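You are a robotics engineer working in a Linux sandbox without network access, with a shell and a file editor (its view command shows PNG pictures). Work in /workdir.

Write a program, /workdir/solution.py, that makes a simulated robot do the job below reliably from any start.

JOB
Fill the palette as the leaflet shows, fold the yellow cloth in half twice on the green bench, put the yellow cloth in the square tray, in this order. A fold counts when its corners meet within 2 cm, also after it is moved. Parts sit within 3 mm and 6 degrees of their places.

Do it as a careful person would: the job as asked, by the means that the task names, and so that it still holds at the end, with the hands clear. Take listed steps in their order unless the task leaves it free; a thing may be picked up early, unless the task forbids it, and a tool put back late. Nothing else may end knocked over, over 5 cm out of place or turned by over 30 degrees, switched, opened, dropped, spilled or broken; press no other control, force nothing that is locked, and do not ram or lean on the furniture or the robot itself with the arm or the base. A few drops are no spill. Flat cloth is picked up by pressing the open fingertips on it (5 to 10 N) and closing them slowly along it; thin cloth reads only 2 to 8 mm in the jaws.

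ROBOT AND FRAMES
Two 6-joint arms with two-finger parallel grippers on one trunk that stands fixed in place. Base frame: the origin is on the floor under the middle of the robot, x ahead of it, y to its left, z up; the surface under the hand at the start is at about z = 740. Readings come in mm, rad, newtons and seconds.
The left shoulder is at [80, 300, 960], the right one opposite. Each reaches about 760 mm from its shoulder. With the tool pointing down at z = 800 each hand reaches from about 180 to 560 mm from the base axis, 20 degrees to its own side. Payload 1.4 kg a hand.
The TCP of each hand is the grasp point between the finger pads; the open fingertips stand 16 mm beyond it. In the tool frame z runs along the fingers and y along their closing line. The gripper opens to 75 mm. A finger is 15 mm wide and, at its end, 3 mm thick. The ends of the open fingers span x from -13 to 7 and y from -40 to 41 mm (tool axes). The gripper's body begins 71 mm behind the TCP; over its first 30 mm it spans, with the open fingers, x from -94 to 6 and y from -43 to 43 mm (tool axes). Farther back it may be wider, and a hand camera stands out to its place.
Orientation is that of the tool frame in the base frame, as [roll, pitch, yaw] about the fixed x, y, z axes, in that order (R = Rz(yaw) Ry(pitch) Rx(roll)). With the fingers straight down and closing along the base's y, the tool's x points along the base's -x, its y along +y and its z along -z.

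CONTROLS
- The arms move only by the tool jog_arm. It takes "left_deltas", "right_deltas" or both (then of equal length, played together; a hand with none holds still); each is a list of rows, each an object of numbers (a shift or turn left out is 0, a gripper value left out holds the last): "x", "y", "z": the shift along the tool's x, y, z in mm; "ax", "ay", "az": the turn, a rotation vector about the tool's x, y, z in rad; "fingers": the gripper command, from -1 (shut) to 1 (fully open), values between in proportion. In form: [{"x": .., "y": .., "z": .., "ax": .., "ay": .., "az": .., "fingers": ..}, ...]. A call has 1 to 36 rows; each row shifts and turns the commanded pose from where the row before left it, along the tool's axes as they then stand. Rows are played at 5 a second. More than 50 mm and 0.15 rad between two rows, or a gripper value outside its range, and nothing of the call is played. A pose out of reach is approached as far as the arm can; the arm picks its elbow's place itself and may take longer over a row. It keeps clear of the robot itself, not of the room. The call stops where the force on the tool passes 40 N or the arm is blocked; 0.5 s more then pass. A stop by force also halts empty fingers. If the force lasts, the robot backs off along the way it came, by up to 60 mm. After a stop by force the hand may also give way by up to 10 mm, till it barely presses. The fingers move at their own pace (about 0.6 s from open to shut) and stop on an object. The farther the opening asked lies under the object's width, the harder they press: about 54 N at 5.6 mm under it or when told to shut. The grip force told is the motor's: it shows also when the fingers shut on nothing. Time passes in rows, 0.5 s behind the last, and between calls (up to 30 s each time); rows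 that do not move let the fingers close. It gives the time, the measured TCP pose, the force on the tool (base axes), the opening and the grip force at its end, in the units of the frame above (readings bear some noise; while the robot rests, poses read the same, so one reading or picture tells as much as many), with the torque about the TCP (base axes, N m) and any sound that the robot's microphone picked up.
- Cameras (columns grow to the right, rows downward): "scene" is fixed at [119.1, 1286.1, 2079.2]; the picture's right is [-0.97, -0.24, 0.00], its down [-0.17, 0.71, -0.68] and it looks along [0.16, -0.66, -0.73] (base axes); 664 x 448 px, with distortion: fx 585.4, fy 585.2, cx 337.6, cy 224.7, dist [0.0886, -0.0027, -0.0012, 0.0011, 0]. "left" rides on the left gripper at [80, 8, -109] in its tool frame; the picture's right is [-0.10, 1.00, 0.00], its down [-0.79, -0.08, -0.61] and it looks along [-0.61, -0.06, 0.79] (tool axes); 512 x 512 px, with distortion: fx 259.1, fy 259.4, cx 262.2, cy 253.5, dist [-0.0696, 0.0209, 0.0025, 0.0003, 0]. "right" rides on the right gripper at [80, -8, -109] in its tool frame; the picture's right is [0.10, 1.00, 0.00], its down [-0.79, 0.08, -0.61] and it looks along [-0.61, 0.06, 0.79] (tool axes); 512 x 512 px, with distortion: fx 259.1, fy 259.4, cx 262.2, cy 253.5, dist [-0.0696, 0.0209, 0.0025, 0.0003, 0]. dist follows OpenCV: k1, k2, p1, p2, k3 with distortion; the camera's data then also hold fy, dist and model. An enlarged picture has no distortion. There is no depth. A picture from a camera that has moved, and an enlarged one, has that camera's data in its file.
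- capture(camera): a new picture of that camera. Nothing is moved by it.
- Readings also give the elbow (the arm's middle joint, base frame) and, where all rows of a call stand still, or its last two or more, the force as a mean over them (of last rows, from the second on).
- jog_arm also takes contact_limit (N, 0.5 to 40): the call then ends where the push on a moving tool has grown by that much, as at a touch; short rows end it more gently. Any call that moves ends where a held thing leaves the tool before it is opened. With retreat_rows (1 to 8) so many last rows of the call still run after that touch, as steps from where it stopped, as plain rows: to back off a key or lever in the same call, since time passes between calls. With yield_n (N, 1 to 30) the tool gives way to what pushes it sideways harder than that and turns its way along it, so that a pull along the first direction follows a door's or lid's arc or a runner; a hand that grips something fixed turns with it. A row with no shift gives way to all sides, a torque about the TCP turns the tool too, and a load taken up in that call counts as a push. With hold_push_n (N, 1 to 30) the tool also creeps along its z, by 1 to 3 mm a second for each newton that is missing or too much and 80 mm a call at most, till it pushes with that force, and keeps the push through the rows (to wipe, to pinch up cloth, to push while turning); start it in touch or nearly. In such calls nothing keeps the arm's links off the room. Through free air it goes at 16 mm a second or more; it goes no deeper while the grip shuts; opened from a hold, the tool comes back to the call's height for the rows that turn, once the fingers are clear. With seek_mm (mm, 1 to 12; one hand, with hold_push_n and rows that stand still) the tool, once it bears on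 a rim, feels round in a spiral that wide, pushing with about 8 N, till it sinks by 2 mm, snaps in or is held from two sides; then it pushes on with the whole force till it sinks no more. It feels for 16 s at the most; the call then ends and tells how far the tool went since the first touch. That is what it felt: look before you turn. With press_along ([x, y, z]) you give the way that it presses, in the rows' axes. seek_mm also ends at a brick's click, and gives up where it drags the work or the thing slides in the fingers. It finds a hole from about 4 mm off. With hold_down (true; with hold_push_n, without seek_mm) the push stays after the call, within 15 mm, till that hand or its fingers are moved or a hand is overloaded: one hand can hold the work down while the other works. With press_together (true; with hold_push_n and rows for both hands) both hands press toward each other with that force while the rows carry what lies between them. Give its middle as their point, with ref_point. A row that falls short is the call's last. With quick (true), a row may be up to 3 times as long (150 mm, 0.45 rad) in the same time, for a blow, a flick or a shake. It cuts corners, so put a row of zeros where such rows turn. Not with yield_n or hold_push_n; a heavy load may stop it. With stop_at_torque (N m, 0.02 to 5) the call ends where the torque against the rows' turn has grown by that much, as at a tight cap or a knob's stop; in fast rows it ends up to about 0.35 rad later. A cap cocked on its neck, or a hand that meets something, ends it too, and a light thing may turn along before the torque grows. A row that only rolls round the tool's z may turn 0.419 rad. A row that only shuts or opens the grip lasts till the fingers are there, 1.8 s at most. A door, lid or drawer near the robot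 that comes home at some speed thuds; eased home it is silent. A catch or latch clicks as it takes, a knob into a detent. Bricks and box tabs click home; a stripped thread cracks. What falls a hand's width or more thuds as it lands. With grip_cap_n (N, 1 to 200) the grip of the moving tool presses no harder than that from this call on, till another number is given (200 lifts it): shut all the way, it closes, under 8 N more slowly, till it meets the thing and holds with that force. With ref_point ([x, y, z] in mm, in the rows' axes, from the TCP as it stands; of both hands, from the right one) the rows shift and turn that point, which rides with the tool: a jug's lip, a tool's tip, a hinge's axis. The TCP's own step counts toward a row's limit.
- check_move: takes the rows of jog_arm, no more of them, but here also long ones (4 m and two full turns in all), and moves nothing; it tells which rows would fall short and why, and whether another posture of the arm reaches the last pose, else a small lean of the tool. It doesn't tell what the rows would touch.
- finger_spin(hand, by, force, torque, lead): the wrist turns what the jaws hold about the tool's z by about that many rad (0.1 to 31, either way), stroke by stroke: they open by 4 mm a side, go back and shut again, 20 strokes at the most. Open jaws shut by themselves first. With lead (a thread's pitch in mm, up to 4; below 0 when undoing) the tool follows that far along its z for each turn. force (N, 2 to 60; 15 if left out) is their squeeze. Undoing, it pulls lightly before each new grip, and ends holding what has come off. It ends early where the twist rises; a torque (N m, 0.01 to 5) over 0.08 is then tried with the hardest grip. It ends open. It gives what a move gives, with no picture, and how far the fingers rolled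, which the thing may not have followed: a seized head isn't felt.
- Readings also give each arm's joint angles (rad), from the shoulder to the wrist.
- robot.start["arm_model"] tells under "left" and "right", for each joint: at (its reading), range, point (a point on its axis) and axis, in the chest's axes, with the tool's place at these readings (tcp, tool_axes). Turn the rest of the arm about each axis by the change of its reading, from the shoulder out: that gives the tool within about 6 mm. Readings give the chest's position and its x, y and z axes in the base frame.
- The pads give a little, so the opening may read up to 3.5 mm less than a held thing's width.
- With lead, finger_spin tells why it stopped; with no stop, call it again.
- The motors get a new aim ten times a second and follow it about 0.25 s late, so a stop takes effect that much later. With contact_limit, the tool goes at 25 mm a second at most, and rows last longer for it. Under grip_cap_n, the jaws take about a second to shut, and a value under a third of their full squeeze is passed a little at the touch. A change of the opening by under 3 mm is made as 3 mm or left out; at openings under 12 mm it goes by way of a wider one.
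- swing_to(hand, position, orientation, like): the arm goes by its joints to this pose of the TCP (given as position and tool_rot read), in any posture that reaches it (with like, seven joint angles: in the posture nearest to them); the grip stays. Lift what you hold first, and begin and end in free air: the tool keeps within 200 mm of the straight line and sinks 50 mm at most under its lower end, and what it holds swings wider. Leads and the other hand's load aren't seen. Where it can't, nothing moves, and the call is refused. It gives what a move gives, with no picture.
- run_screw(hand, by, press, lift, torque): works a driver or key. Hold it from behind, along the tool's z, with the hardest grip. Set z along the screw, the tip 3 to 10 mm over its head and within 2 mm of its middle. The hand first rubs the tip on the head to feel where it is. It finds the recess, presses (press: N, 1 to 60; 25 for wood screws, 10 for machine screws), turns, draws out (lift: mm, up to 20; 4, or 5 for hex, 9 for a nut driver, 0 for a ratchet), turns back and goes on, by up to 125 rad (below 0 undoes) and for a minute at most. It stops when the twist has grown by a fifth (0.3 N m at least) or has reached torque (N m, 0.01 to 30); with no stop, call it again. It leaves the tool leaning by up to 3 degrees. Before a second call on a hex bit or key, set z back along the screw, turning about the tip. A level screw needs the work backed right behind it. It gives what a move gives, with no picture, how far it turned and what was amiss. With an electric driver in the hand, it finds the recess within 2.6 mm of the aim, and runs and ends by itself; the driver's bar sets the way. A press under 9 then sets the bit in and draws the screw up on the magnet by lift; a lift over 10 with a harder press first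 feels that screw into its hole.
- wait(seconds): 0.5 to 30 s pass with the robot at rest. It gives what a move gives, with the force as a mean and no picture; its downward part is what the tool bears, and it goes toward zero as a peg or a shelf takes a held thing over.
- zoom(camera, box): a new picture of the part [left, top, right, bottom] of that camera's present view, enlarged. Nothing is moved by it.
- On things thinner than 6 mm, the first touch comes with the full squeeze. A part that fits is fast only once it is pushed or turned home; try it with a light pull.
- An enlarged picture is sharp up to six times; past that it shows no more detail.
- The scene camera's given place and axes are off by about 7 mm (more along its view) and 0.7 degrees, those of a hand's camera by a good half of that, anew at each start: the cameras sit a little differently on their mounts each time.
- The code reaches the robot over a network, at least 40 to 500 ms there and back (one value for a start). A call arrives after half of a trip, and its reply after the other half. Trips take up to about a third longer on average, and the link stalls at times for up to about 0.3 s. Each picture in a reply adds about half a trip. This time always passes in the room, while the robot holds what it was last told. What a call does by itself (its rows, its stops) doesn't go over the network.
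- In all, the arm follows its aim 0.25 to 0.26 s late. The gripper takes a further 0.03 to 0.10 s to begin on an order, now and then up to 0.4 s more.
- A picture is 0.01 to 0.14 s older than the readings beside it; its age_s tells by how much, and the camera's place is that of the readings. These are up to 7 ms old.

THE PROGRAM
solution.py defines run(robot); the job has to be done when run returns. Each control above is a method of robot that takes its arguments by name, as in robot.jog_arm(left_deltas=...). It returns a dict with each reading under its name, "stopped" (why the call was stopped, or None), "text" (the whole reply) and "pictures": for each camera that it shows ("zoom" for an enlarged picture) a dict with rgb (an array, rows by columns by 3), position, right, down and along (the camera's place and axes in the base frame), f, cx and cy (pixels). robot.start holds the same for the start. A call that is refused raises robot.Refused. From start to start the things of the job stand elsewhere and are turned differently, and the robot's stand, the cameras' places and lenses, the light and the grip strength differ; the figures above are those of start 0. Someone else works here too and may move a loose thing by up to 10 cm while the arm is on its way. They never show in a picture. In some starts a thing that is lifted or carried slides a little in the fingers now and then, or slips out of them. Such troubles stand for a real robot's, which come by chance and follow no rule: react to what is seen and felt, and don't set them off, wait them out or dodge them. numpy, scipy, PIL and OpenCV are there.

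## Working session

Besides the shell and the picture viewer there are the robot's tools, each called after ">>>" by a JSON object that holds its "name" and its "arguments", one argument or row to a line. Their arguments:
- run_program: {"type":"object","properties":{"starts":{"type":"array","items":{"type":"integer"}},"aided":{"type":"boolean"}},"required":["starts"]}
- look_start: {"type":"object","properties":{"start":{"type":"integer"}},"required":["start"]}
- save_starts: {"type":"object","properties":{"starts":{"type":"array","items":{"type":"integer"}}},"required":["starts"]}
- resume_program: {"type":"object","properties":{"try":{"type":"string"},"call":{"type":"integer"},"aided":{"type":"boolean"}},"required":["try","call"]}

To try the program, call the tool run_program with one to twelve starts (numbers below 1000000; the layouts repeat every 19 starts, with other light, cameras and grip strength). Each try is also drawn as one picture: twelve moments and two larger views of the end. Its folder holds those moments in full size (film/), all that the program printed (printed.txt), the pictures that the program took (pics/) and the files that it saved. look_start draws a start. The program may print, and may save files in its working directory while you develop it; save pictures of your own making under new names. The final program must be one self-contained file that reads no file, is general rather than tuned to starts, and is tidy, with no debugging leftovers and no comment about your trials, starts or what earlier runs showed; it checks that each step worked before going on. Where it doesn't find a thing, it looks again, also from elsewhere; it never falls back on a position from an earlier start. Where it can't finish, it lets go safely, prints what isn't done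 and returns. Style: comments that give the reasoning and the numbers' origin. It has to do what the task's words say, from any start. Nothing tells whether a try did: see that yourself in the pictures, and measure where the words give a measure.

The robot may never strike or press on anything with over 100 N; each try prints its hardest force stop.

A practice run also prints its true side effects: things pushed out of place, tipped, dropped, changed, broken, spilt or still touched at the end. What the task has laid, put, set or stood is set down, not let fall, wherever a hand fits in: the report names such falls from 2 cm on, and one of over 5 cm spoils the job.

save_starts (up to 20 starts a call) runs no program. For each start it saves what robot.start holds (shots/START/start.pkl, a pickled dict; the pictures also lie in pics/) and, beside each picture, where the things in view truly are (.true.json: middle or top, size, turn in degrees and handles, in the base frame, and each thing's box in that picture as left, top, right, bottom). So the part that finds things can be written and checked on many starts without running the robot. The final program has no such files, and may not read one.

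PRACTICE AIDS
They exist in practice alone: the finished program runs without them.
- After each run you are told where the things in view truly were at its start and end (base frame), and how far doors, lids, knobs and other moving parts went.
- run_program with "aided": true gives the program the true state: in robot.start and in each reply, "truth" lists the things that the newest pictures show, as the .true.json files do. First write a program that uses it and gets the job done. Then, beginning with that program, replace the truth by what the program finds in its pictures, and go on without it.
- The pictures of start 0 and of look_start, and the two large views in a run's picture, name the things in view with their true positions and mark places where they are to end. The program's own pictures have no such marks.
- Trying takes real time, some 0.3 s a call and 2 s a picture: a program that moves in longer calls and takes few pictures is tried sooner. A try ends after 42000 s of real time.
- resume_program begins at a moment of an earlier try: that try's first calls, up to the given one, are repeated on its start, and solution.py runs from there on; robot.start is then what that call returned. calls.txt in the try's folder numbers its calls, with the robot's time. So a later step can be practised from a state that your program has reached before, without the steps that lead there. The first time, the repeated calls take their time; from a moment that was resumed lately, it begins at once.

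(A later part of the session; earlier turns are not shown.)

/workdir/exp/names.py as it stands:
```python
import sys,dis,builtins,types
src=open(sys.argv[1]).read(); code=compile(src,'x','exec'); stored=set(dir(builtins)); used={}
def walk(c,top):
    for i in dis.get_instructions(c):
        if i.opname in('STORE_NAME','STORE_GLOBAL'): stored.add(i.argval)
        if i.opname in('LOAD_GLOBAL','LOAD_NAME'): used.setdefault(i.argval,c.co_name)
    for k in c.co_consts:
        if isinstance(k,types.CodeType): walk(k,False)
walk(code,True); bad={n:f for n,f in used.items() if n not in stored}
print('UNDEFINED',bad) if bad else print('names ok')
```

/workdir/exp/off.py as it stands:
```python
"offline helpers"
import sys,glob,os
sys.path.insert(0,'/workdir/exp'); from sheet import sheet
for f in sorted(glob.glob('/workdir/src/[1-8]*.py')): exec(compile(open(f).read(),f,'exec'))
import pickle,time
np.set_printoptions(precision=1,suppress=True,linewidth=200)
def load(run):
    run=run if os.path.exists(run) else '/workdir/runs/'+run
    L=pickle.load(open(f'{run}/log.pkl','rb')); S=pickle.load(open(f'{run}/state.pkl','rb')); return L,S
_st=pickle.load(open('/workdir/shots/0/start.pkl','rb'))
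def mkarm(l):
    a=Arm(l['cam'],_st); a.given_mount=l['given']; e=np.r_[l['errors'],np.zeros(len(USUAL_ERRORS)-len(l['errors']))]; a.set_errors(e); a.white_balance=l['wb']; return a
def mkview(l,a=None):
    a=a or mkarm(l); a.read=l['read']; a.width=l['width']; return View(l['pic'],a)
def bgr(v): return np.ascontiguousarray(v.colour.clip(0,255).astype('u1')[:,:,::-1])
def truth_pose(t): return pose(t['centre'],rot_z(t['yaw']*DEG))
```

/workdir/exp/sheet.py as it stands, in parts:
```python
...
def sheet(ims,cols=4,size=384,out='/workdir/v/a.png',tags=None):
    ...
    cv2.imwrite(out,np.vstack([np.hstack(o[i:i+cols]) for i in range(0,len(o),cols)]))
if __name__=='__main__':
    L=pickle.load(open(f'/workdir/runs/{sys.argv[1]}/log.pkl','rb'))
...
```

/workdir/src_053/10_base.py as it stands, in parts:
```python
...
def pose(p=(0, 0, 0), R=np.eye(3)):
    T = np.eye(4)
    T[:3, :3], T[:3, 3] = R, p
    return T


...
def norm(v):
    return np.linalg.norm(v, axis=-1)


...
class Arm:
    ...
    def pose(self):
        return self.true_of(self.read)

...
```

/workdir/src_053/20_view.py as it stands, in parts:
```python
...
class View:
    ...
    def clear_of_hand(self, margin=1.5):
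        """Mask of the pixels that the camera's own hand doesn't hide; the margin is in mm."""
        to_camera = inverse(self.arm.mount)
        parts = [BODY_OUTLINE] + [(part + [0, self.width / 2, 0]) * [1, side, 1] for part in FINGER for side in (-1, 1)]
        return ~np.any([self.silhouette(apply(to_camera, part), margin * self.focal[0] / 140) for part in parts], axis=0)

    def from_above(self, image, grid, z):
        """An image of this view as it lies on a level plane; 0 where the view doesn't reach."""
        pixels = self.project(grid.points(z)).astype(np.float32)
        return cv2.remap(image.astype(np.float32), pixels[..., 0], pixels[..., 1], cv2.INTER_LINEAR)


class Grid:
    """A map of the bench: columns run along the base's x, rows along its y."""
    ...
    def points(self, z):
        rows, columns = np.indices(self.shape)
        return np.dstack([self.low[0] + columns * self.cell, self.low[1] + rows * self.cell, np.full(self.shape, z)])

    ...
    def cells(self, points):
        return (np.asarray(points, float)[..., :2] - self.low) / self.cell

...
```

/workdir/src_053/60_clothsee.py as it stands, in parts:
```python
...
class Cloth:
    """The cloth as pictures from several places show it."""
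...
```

```bash
cd /workdir; cat > exp/tr2.py <<'E'
import sys,re,ast,numpy as np
for s in sys.argv[2].split(','):
    rows=[]
    for l in open(f'runs/{sys.argv[1]}_start{s}/trace.txt'):
        m=re.match(r'(\d+) (\S*) (\S+) (\[.*?\]) (\[.*?\]) (\S+) (\S+) (\S+) (\S+) (\[.*\])',l); rows.append((int(m[1]),m[2],float(m[3]),np.array(eval(m[4])),np.array(eval(m[5])),float(m[6]),float(m[7]),float(m[8]),float(m[9]),np.array(eval(m[10]))))
    e=[i for i,r in enumerate(rows) if r[1]=='stack'][0]; o=np.argsort(rows[e-11][9][:,2]); print('==',s)
    I=lambda v:np.round(v).astype(int).tolist()
    for r in rows[e-int(sys.argv[3]):e]: print(r[0],r[2],I(r[3]),I(r[4]),r[5],r[6],I([r[7],r[8]]),I(r[9][o]-[0,0,740]))
E
python3 exp/tr2.py 053 21,2,28,44 12
```

```text
== 21
206 290.0 [312, 170, 798] [391, 143, 807] 3.1 2.3 [1, -1] [[271, 218, 6], [276, 223, 8], [287, 163, 55], [286, 172, 57]]
207 291.2 [312, 170, 798] [391, 143, 807] 3.1 2.3 [0, -1] [[271, 218, 6], [276, 223, 8], [287, 163, 55], [286, 172, 57]]
209 293.1 [313, 209, 768] [393, 178, 785] 3.1 2.3 [2, 0] [[270, 220, 5], [275, 225, 8], [289, 203, 23], [288, 215, 21]]
210 293.9 [313, 209, 768] [395, 179, 787] 3.1 2.3 [3, 0] [[270, 220, 5], [275, 225, 8], [289, 204, 23], [288, 215, 21]]
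211 294.8 [307, 209, 768] [399, 181, 788] 3.1 2.3 [1, 0] [[265, 221, 6], [269, 226, 8], [283, 204, 23], [283, 215, 21]]
212 296.0 [307, 209, 768] [399, 181, 788] 3.1 2.3 [3, -1] [[265, 221, 6], [269, 226, 8], [283, 204, 23], [283, 215, 21]]
214 297.4 [290, 211, 768] [421, 184, 799] 3.1 22.4 [1, 1] [[245, 223, 6], [249, 228, 9], [266, 206, 24], [265, 218, 22]]
215 299.8 [290, 211, 768] [401, 76, 881] 3.1 22.4 [1, 0] [[245, 223, 6], [249, 228, 9], [265, 206, 24], [265, 218, 22]]
216 301.2 [282, 207, 768] [401, 76, 881] 16.9 22.4 [-1, 0] [[239, 218, 6], [243, 224, 9], [258, 210, 25], [254, 214, 26]]
217 303.8 [290, 254, 823] [401, 76, 881] 16.9 22.4 [1, -1] [[239, 219, 1], [242, 224, 1], [254, 216, 12], [252, 229, 11]]
218 304.9 [290, 254, 823] [401, 76, 881] 16.9 22.4 [0, -1] [[239, 219, 1], [242, 224, 1], [254, 216, 12], [252, 229, 11]]
220 306.0 [290, 254, 855] [399, 74, 887] 16.9 22.4 [-1, -1] [[239, 219, 1], [242, 224, 1], [254, 216, 12], [252, 229, 11]]
== 2
206 305.7 [315, 176, 798] [396, 148, 809] 2.9 2.3 [1, 0] [[280, 218, 6], [284, 226, 12], [292, 172, 51], [285, 173, 63]]
208 307.9 [320, 206, 768] [402, 177, 785] 2.9 2.3 [1, 0] [[284, 232, 5], [289, 241, 11], [298, 203, 21], [291, 202, 36]]
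209 308.8 [317, 207, 768] [403, 177, 784] 2.9 2.3 [1, 0] [[283, 233, 3], [288, 242, 9], [295, 204, 20], [289, 203, 34]]
210 309.7 [315, 207, 766] [403, 177, 784] 2.9 2.3 [0, -2] [[282, 233, 1], [287, 242, 7], [293, 204, 19], [287, 203, 33]]
211 310.9 [315, 207, 766] [402, 177, 784] 2.9 2.3 [0, 0] [[282, 233, 1], [286, 242, 7], [293, 204, 19], [287, 203, 33]]
212 312.1 [315, 207, 766] [402, 177, 784] 2.9 2.3 [1, 0] [[282, 233, 1], [286, 242, 7], [293, 204, 19], [287, 203, 33]]
214 313.8 [304, 206, 768] [412, 184, 794] 2.9 22.3 [0, -2] [[271, 233, 5], [276, 242, 12], [282, 203, 21], [276, 204, 35]]
215 316.3 [304, 206, 768] [401, 72, 878] 2.9 22.3 [1, 0] [[271, 233, 5], [276, 242, 12], [282, 203, 21], [276, 204, 35]]
216 317.7 [297, 203, 769] [401, 73, 878] 16.8 22.3 [-2, 0] [[269, 233, 1], [273, 242, 7], [277, 200, 18], [280, 211, 41]]
217 320.3 [305, 249, 824] [401, 73, 878] 16.8 22.3 [0, 0] [[268, 233, 1], [273, 243, 5], [275, 228, 28], [284, 244, 11]]
218 321.5 [305, 249, 825] [401, 72, 878] 16.8 22.3 [0, 0] [[268, 233, 1], [273, 243, 5], [275, 228, 28], [284, 244, 11]]
220 322.6 [305, 249, 854] [400, 71, 888] 16.8 22.3 [0, -1] [[268, 233, 1], [273, 243, 5], [275, 228, 28], [284, 244, 11]]
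== 28
202 307.6 [308, 162, 792] [394, 122, 808] 2.9 2.4 [1, 1] [[271, 210, 5], [274, 216, 8], [289, 160, 51], [285, 168, 52]]
203 308.9 [308, 162, 792] [394, 122, 808] 2.9 2.4 [0, 1] [[271, 210, 5], [274, 216, 8], [289, 160, 51], [285, 168, 52]]
205 311.2 [305, 199, 764] [394, 158, 781] 2.9 2.4 [3, -1] [[269, 215, 5], [272, 220, 9], [289, 197, 23], [284, 205, 22]]
206 312.2 [304, 198, 763] [396, 157, 778] 2.9 2.4 [3, 0] [[269, 215, 5], [272, 221, 9], [288, 197, 22], [284, 205, 21]]
207 313.4 [304, 199, 763] [396, 156, 781] 2.9 2.4 [3, 0] [[269, 215, 5], [272, 221, 9], [288, 198, 21], [284, 205, 20]]
208 314.7 [304, 199, 763] [396, 157, 781] 2.9 2.4 [3, -2] [[269, 215, 5], [272, 221, 9], [288, 198, 22], [284, 205, 21]]
210 316.7 [287, 201, 760] [411, 162, 790] 2.9 21.6 [2, -1] [[266, 220, 1], [267, 225, 5], [271, 200, 20], [267, 207, 16]]
211 319.3 [287, 201, 760] [401, 56, 881] 2.9 21.6 [3, -1] [[266, 220, 1], [267, 226, 5], [271, 200, 20], [267, 207, 16]]
212 320.8 [281, 196, 762] [401, 56, 880] 16.7 21.6 [1, 0] [[259, 217, 1], [261, 222, 8], [271, 201, 21], [256, 203, 16]]
213 323.5 [280, 246, 812] [401, 56, 880] 16.9 21.6 [-1, -1] [[257, 220, 1], [258, 225, 5], [261, 206, 15], [248, 204, 3]]
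214 324.8 [280, 246, 812] [401, 56, 880] 16.9 21.6 [0, 0] [[257, 220, 1], [258, 225, 5], [261, 206, 15], [248, 204, 3]]
216 326.3 [282, 247, 848] [399, 54, 888] 16.9 21.6 [-1, -1] [[257, 220, 1], [258, 225, 5], [261, 206, 15], [248, 204, 3]]
== 44
245 347.4 [304, 188, 766] [393, 152, 798] 2.9 2.6 [2, -2] [[271, 202, 1], [272, 209, 3], [282, 193, 26], [285, 188, 25]]
246 348.2 [302, 188, 765] [394, 152, 794] 2.9 2.6 [2, 1] [[270, 200, 2], [272, 208, 4], [281, 194, 24], [283, 188, 24]]
247 349.0 [302, 188, 765] [396, 151, 794] 2.9 2.6 [2, 0] [[271, 199, 2], [272, 206, 4], [280, 194, 24], [282, 187, 24]]
248 350.1 [301, 188, 765] [395, 151, 793] 2.9 2.6 [1, 0] [[271, 199, 2], [272, 206, 5], [280, 194, 24], [283, 187, 24]]
249 351.2 [301, 188, 765] [395, 151, 793] 2.9 2.6 [1, -1] [[271, 199, 2], [272, 206, 5], [280, 194, 24], [283, 187, 24]]
250 352.3 [301, 188, 765] [395, 151, 793] 2.9 2.6 [1, 0] [[271, 199, 2], [272, 206, 5], [280, 194, 24], [283, 187, 24]]
252 353.7 [292, 187, 765] [406, 155, 799] 2.9 21.6 [1, -1] [[261, 198, 1], [261, 205, 3], [270, 195, 25], [273, 188, 25]]
253 356.1 [292, 188, 765] [394, 45, 888] 2.9 21.6 [-1, 0] [[260, 198, 1], [261, 205, 3], [270, 195, 25], [273, 188, 25]]
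254 356.9 [286, 184, 768] [394, 46, 888] 16.9 21.6 [0, 0] [[260, 197, 1], [261, 205, 3], [263, 193, 25], [269, 190, 25]]
255 359.3 [292, 232, 818] [394, 46, 888] 16.9 21.6 [0, 0] [[260, 197, 1], [260, 205, 3], [260, 202, 8], [268, 196, 11]]
256 360.4 [292, 232, 818] [394, 45, 888] 16.9 21.6 [0, -1] [[260, 197, 1], [260, 205, 3], [260, 202, 8], [268, 196, 11]]
258 361.3 [292, 233, 850] [393, 44, 898] 16.9 21.6 [-1, -1] [[260, 197, 1], [260, 205, 3], [260, 202, 8], [268, 196, 11]]
```

```bash
cd /workdir; cat exp/rounds.py; cat exp/showtag.py; for s in 19 6 9 2 10 21 25 14 28 38 44 47; do echo "$s: $(tr '\n' ' ' < runs/053_start$s/printed.txt | sed 's/call [0-9]* //g' | cut -c1-420)"; done
```

```text
exec(open('/workdir/exp/off.py').read())
# rounds.py RUN [starts] [size]: mosaic of every see_cloth (4 views) with true corners and found corners
import re
ims=[];tags=[];rows=[]
for r in sorted(glob.glob(f'/workdir/runs/{int(sys.argv[1]):03d}_*'),key=lambda r:int(r.split('start')[-1].split('_')[0])):
    s=r.split('start')[-1]
    if len(sys.argv)>2 and sys.argv[2]!='all' and s not in sys.argv[2].split(','): continue
    L,S=load(r); row=[]
    for n in map(int,re.findall(r' log (\d+) t',open(r+'/notes.txt').read())):
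        A={l['cam']:mkarm(l) for l in L[n-4:n]}; vs=[mkview(l,A[l['cam']]) for l in L[n-4:n]]
        oc=np.array(L[n-1]['truth']['yellow cloth']['own_corners']); c=Cloth(vs); m=c.middle
        g=Grid(m[:2]-215,m[:2]+215,1.0); acc=np.zeros(g.shape+(3,)); w=np.zeros(g.shape)
        for v in vs:
            k=v.from_above(v.clear_of_hand(3),g,741)*np.exp(-norm(g.points(0)[...,:2]-v.pose[:2,3])/8)*1e12
            acc+=v.from_above(v.colour,g,741)*k[...,None]; w+=k
        im=np.ascontiguousarray((acc/np.maximum(w,1e-30)[...,None]).clip(0,255).astype('u1').transpose(1,0,2)[::-1,::-1,::-1])
        P=lambda p:tuple((430-g.cells(p)[::-1]).round().astype(int))
        for i,p in enumerate(oc): cv2.circle(im,P(p),8,(255,0,0),1); cv2.putText(im,str(i),P(p+[-25,-5,0]),0,.6,(255,0,0),2)
        for k in c.corners: cv2.circle(im,P(k.point),3,(0,0,255),-1); cv2.putText(im,'%.1f'%k.doubt,P(k.point+[6,14,0]),0,.55,(255,255,255),2)
        row.append((im,f's{s} {n} {L[n-1]["tag"]}'))
    rows.append(row)
cols=max(map(len,rows))
for row in rows:
    for im,t in row+[(np.zeros((9,9,3),'u1'),'')]*(cols-len(row)): ims.append(im); tags.append(t)
sheet(ims,cols,int(sys.argv[3]) if len(sys.argv)>3 else 300,tags=tags)
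import sys,glob,pickle
sys.path.insert(0,'/workdir/exp'); from sheet import sheet
# showtag.py RUNNO "tag:slice,..." cols size starts
ims=[];tags=[]
for s in sys.argv[5].split(','):
    L=pickle.load(open(f'/workdir/runs/{int(sys.argv[1]):03d}_start{s}/log.pkl','rb'))
    for part in sys.argv[2].split(';'):
        tag,ids=part.split('=')
        have=[i for i,l in enumerate(L) if l['tag']==tag]
        for k in eval(ids):
            if -len(have)<=k<len(have): i=have[k]; ims.append(L[i]['pic']['rgb'][:,:,::-1]); tags.append(f"s{s} {i} {L[i]['cam'][0]} {tag}")
sheet(ims,int(sys.argv[3]),int(sys.argv[4]),tags=tags)
19: spread fold1 [7, 11] [24, 30] True 589   fold2 20 20 887   pat 21 26   tray 43 42 1196 open !the hands can't get at the clo !the cloth isn't where it was !the cloth isn't where it was !the cloth isn't where it was !the hands can't get at the clo !the cloth isn't where it was !the hands can't get at the clo !the cloth isn't where it was !the hands can't get at the clo EXC KeyboardInterrupt('watchdog troubles') [('main
6: spread fold1 [11, 14] [9, 11] True 549   fold2 15 10 820   tray 39 42 1053 open !the hands can't get at the clo !the hands can't get at the clo !the hands can't get at the clo !the hands can't get at the clo !the hands can't get at the clo !the hands can't get at the clo !the hands can't get at the clo !the hands can't get at the clo !the hands can't get at the clo EXC KeyboardInterrupt('watchdog troubles') [('main',
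9: spread fold1 [9, 16] [2, 16] True 484   fold2 23 24 762   pat 23 23 !the hand fell short open spread spread spread !the cloth isn't where it was !the cloth isn't where it was !no second corner comes out of  !the cloth isn't where it was spread real 2334 1015.9 
2: spread fold1 [10, 12] [7, 18] True 557   fold2 28 54 825   pat 22 30 !a point is out of reach open spread spread spread fold1 [12, 30] [12, 26] True 1766   fold2 27 27 1944   pat 28 29   tray 22 19 2263 real 2263 1085.3 
10: spread !the cloth isn't where it was spread fold1 [16, 23] [10, 53] True 959   fold2 74 26 1172 open spread spread spread !the cloth isn't where it was !the cloth isn't where it was !the cloth isn't where it was !the cloth isn't where it was spread real 2119 897.2 
21: spread fold1 [8, 9] [7, 21] True 524   fold2 19 48 815   pat 21 43 !a point is out of reach open spread spread spread spread spread spread real 2138 938.9 
25: spread fold1 [6, 7] [4, 8] True 505 !the cloth isn't where it was open fold1 [17, 33] [39, 36] True 876 open spread !the cloth isn't where it was !the jaws don't catch the cloth spread !the cloth isn't where it was spread !no second corner comes out of  spread spread real 2119 984.6 
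14: spread fold1 [32, 43] [46, 26] True 626 open fold1 [7, 19] [28, 20] True 1013   fold2 33 35 1199   tray 39 37 1459 open !the hands can't get at the clo !the hands can't get at the clo !the hands can't get at the clo !the hands can't get at the clo !the hands can't get at the clo !the hands can't get at the clo !the hands can't get at the clo !the hands can't get at the clo !the hands can't get at the clo EXC Keyboard
28: spread fold1 [8, 9] [7, 44] True 526   fold2 23 27 818   pat 24 25   tray 32 35 1096 open !the cloth isn't where it was !the cloth isn't where it was spread spread fold1 [12, 18] [19, 23] True 2022   fold2 44 37 2332 real 2344 1105.2 
38: spread fold1 [5, 9] [1, 8] True 487   fold2 16 28 759   tray 16 6 1068 HOME 16 real 1106 459.3 
44: spread spread fold1 [12, 16] [22, 19] True 695   fold2 14 41 905   tray 44 44 1150 open spread spread fold1 [7, 24] [19, 14] True 1818   fold2 30 27 1976   pat 25 23   tray 25 26 2312 real 2312 1052.7 
47: spread fold1 [5, 17] [3, 23] True 593   fold2 16 32 863   tray 72 73 1106 open spread !no second corner comes out of  !the cloth isn't where it was !the cloth isn't where it was spread spread real 2153 1073.1 
```

```bash
cd /workdir; cat > exp/opens.py <<'E'
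exec(open('/workdir/exp/off.py').read())
# opens.py RUN starts size: for each open_up, the scene pictures during it and the mosaics of the following rounds
import re
def mosaic(L,n):
    A={l['cam']:mkarm(l) for l in L[n-4:n]}; vs=[mkview(l,A[l['cam']]) for l in L[n-4:n]]
    oc=np.array(L[n-1]['truth']['yellow cloth']['own_corners'])
    try: c=Cloth(vs)
    except Exception: return np.zeros((9,9,3),'u1')
    m=c.middle
    g=Grid(m[:2]-215,m[:2]+215,1.0); acc=np.zeros(g.shape+(3,)); w=np.zeros(g.shape)
    for v in vs:
        k=v.from_above(v.clear_of_hand(3),g,741)*np.exp(-norm(g.points(0)[...,:2]-v.pose[:2,3])/8)*1e12
        acc+=v.from_above(v.colour,g,741)*k[...,None]; w+=k
    im=np.ascontiguousarray((acc/np.maximum(w,1e-30)[...,None]).clip(0,255).astype('u1').transpose(1,0,2)[::-1,::-1,::-1])
    P=lambda p:tuple((430-g.cells(p)[::-1]).round().astype(int))
    for i,p in enumerate(oc): cv2.circle(im,P(p),8,(255,0,0),2); cv2.putText(im,str(i),P(p+[-25,-5,0]),0,.6,(255,0,0),2)
    for k in c.corners: cv2.circle(im,P(k.point),3,(0,0,255),-1)
    cv2.putText(im,'%d,%d'%tuple(m[:2]),(5,420),0,.8,(255,255,255),2)
    return im
if __name__=='__main__':
  ims=[];tags=[];cols=int(sys.argv[4]) if len(sys.argv)>4 else 8
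  for s in sys.argv[2].split(','):
    r=f'/workdir/runs/{int(sys.argv[1]):03d}_start{s}'; L,S=load(r); ns=list(map(int,re.findall(r' log (\d+) t',open(r+'/notes.txt').read())))
    first=[i for i,l in enumerate(L) if l['tag'].startswith('open')][0]; row=[]
    for i in range(first,len(L)):
        if L[i]['cam']=='scene' and L[i]['tag'].startswith('open'): row.append((L[i]['pic']['rgb'][:,:,::-1],f's{s} {i} {L[i]["tag"]}'))
        if i+1 in ns and L[i]['tag'].startswith('round'): row.append((mosaic(L,i+1),f's{s} {i+1} {L[i]["tag"]}'))
    row=row[:cols*int(sys.argv[5]) if len(sys.argv)>5 else cols]
    for im,t in row+[(np.zeros((9,9,3),'u1'),'')]*(-len(row)%cols): ims.append(im); tags.append(t)
  sheet(ims,cols,int(sys.argv[3]),tags=tags)
E
python3 exp/opens.py 053 19,6,14,28,44,47 240 8
```

```text
(no output)
```

View /workdir/v/a.png

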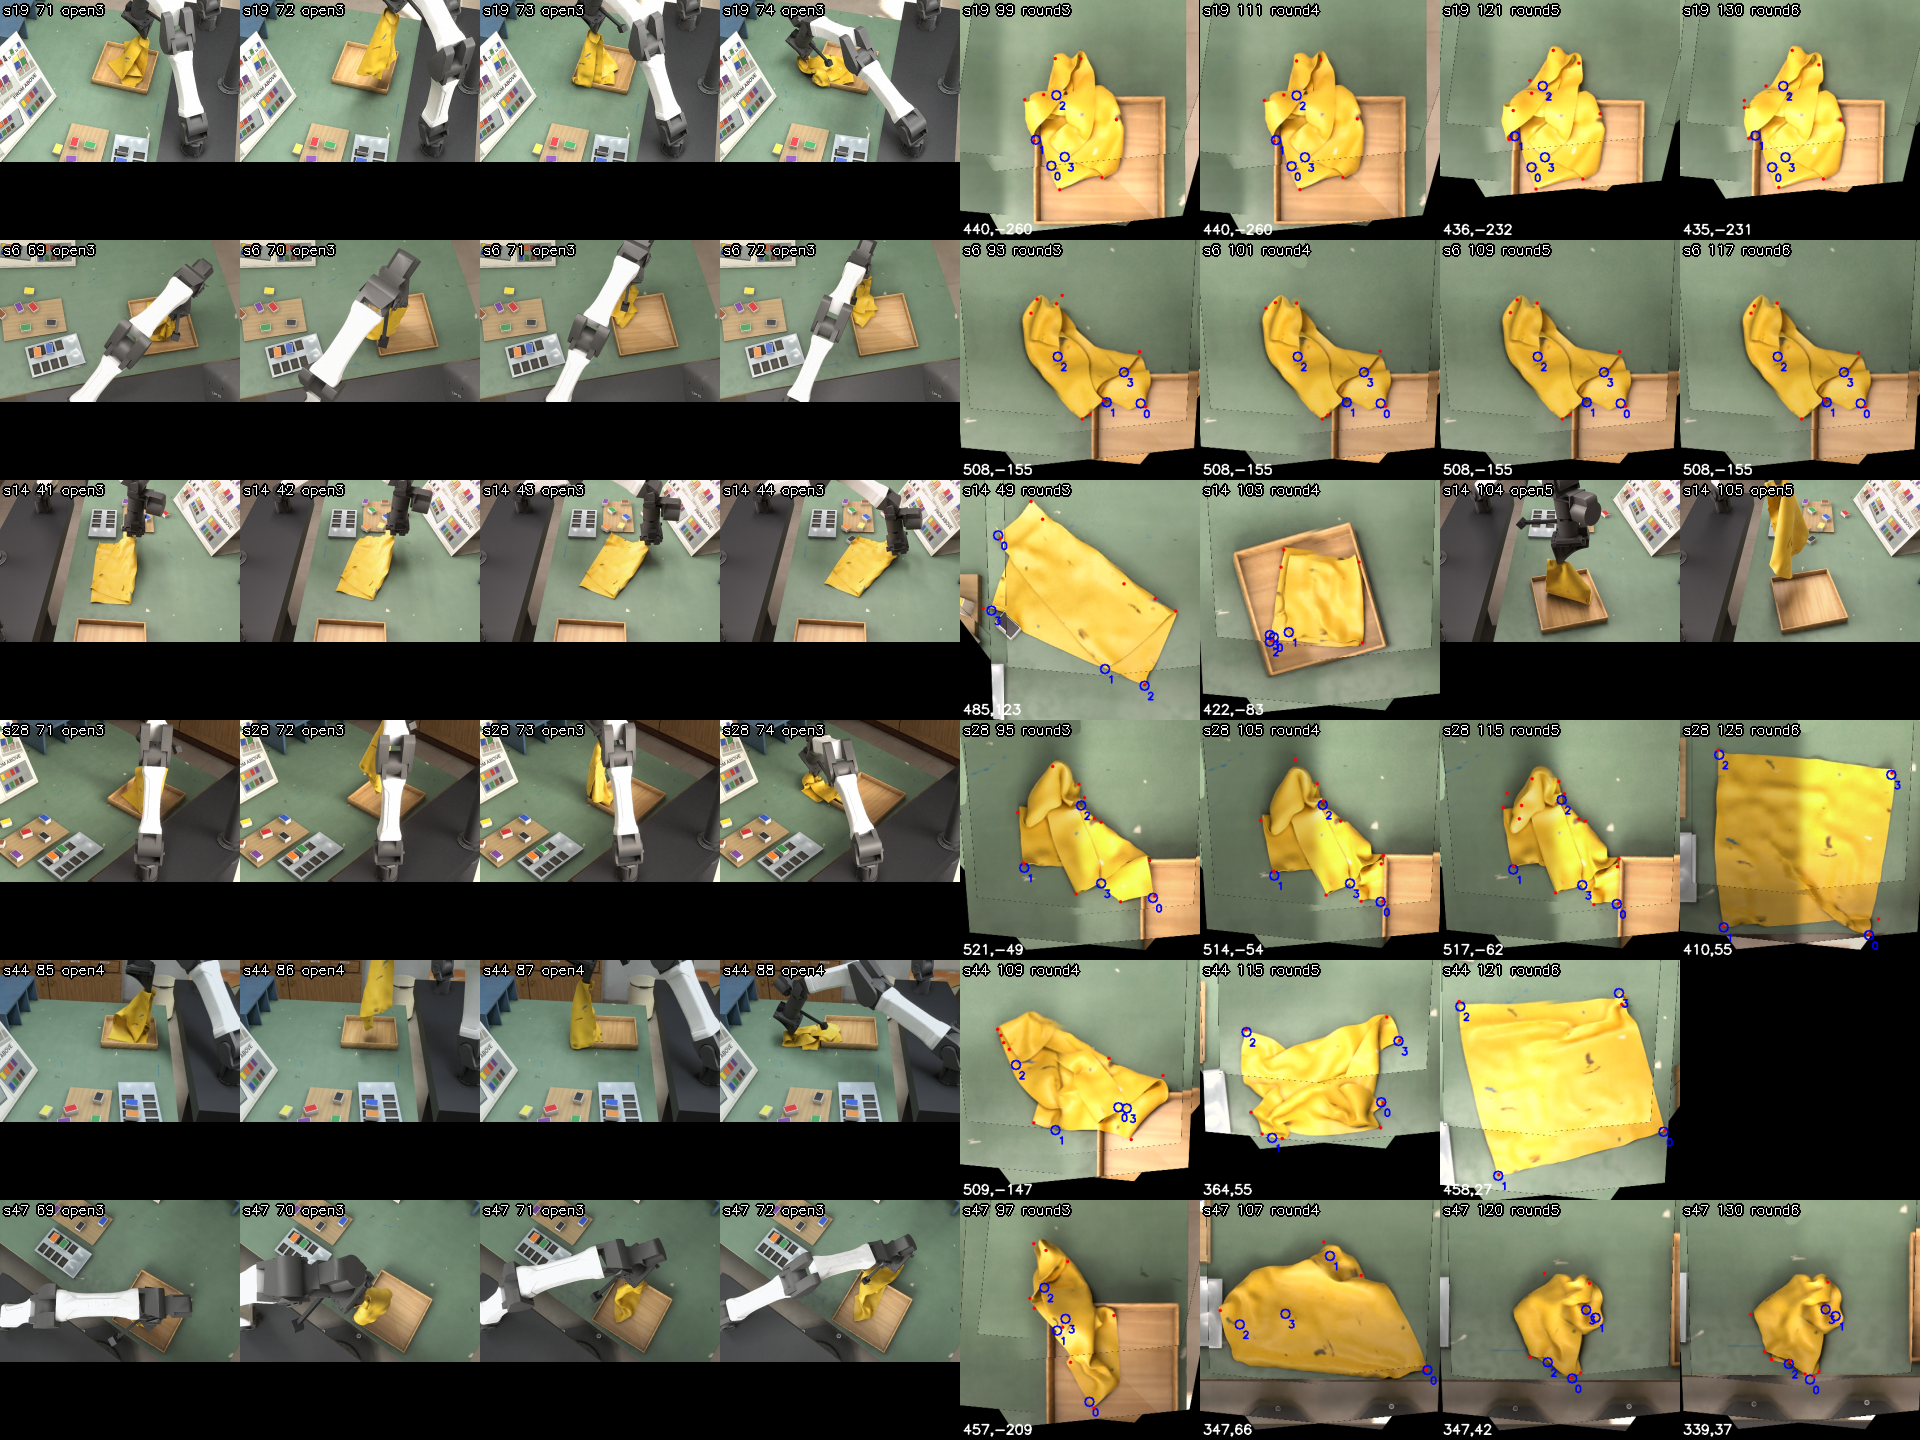

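```bash
cd /workdir; python3 exp/opens.py 053 9,2,10,21,25 190 10; for s in 19 6 9 2 10 21 14 28 38 44 47; do echo "$s $(grep -A2 -h '^FOLD2\|^PAT2\|^FOLD1' runs/053_start$s/notes.txt | grep -h 'FOLD2\|PAT2\|GAP' | sed 's/.*max \([0-9]*\).*/|T\1/; s/ *GAP [0-9]* /g/; s/ seen /s/' | tr '\n' ' ')"; done
```

```text
19 |T20 g20s20 g19s19 |T21 g26s26 g18s18 
6 |T15 g7s7 g10s10 
9 |T23 g23s21 g24s24 |T23 g23s23 g23s23 
2 |T28 g53s53 g54s54 |T22 g24s13 g30s13 |T27 g25s24 g27s25 |T28 g28s27 g29s28 
10 |T74 g26s22 g23s16 
21 |T19 g48s48 g39s39 |T21 g43s43 g36s36 
14 |T33 g30s30 g35s29 
28 |T23 g27s27 g26s26 |T24 g25s25 g24s24 |T44 g37s37 g26s26 
38 |T16 g28s28 g16s16 
44 |T14 g22s20 g41s37 |T30 g27s27 g20s20 |T25 g23s23 g17s17 
47 |T16 g32s32 g15s15 
```

View /workdir/v/a.png

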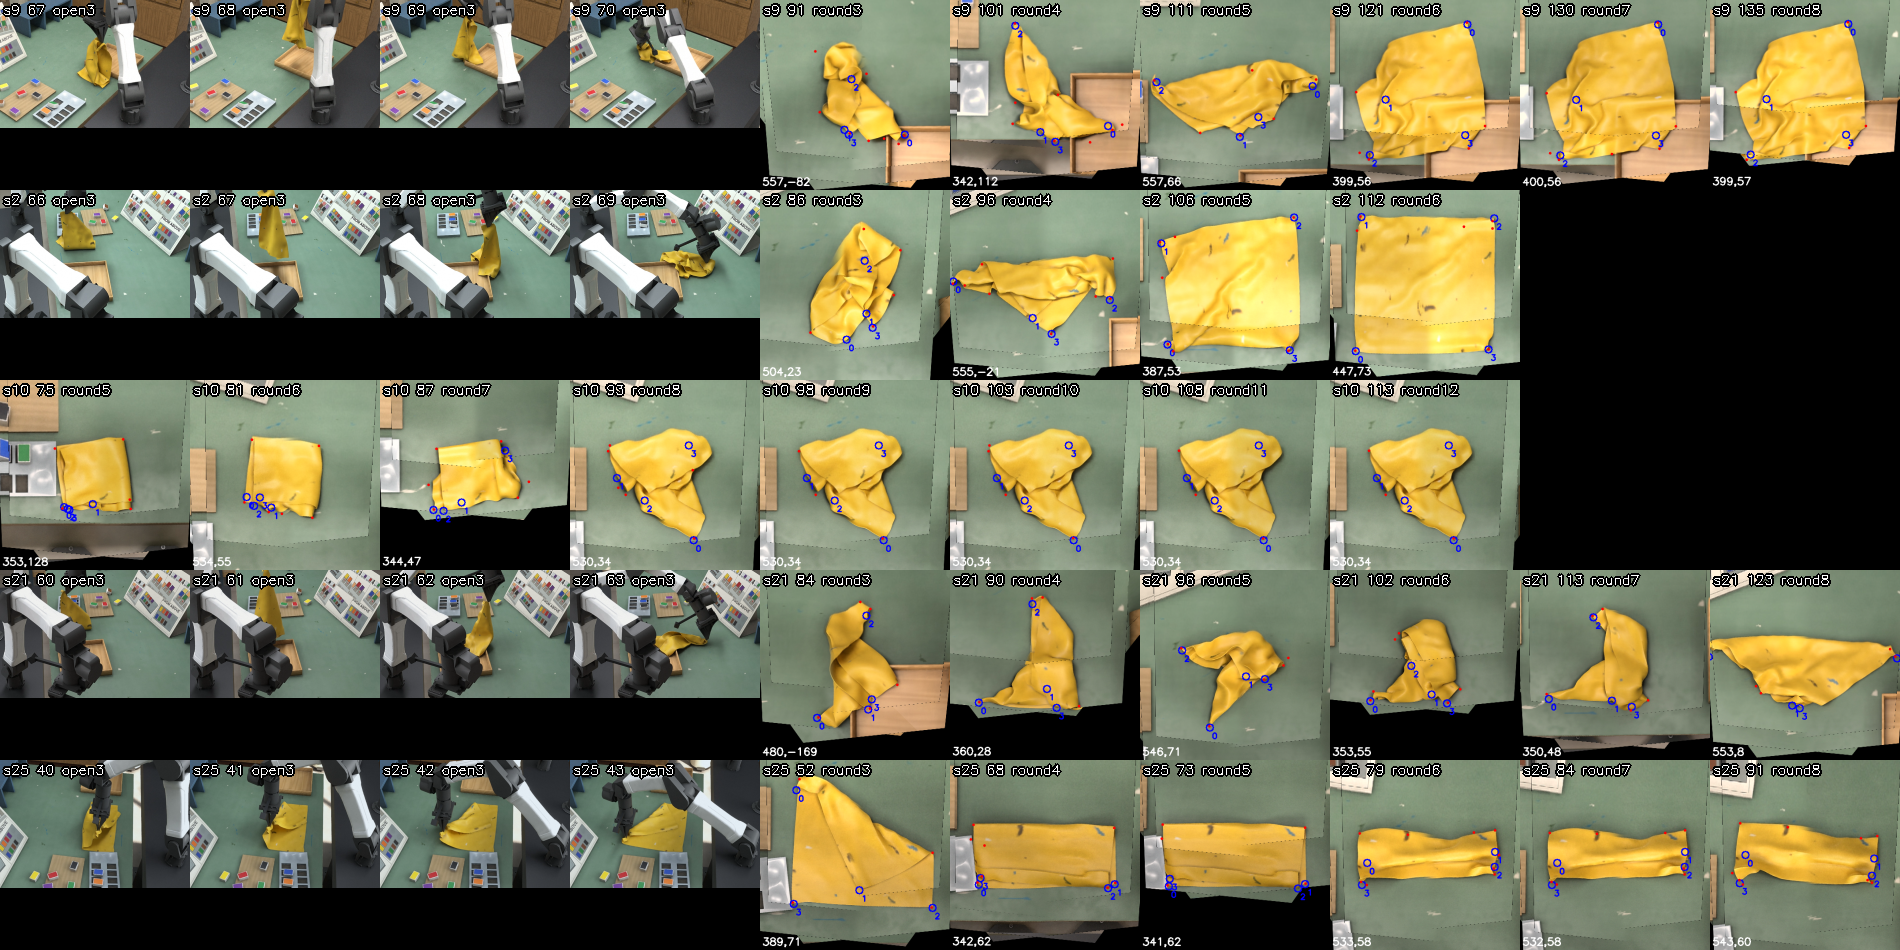

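```bash
cd /workdir; ls; wc -l src/*.py; cat mk.sh
```

```text
__pycache__
cal
dry.sh
exp
mk.sh
pics
runs
shots
solution.py
src
src_028
src_029
src_033
src_034
src_035
src_036
src_043
src_044
src_049
src_050
src_051
src_052
src_053
start0
v
   357 src/10_base.py
   163 src/20_view.py
   246 src/30_calib.py
   239 src/35_bench.py
   225 src/40_pans.py
   319 src/45_fill.py
    49 src/50_tray.py
   235 src/60_clothsee.py
   654 src/70_fold.py
  2487 total
#!/bin/sh
# dev build: sources + dev helpers + experiment
cd /workdir; cat src/[1-8]*.py exp/dev.py exp/cl.py "$@" > solution.py; python3 exp/names.py solution.py
```

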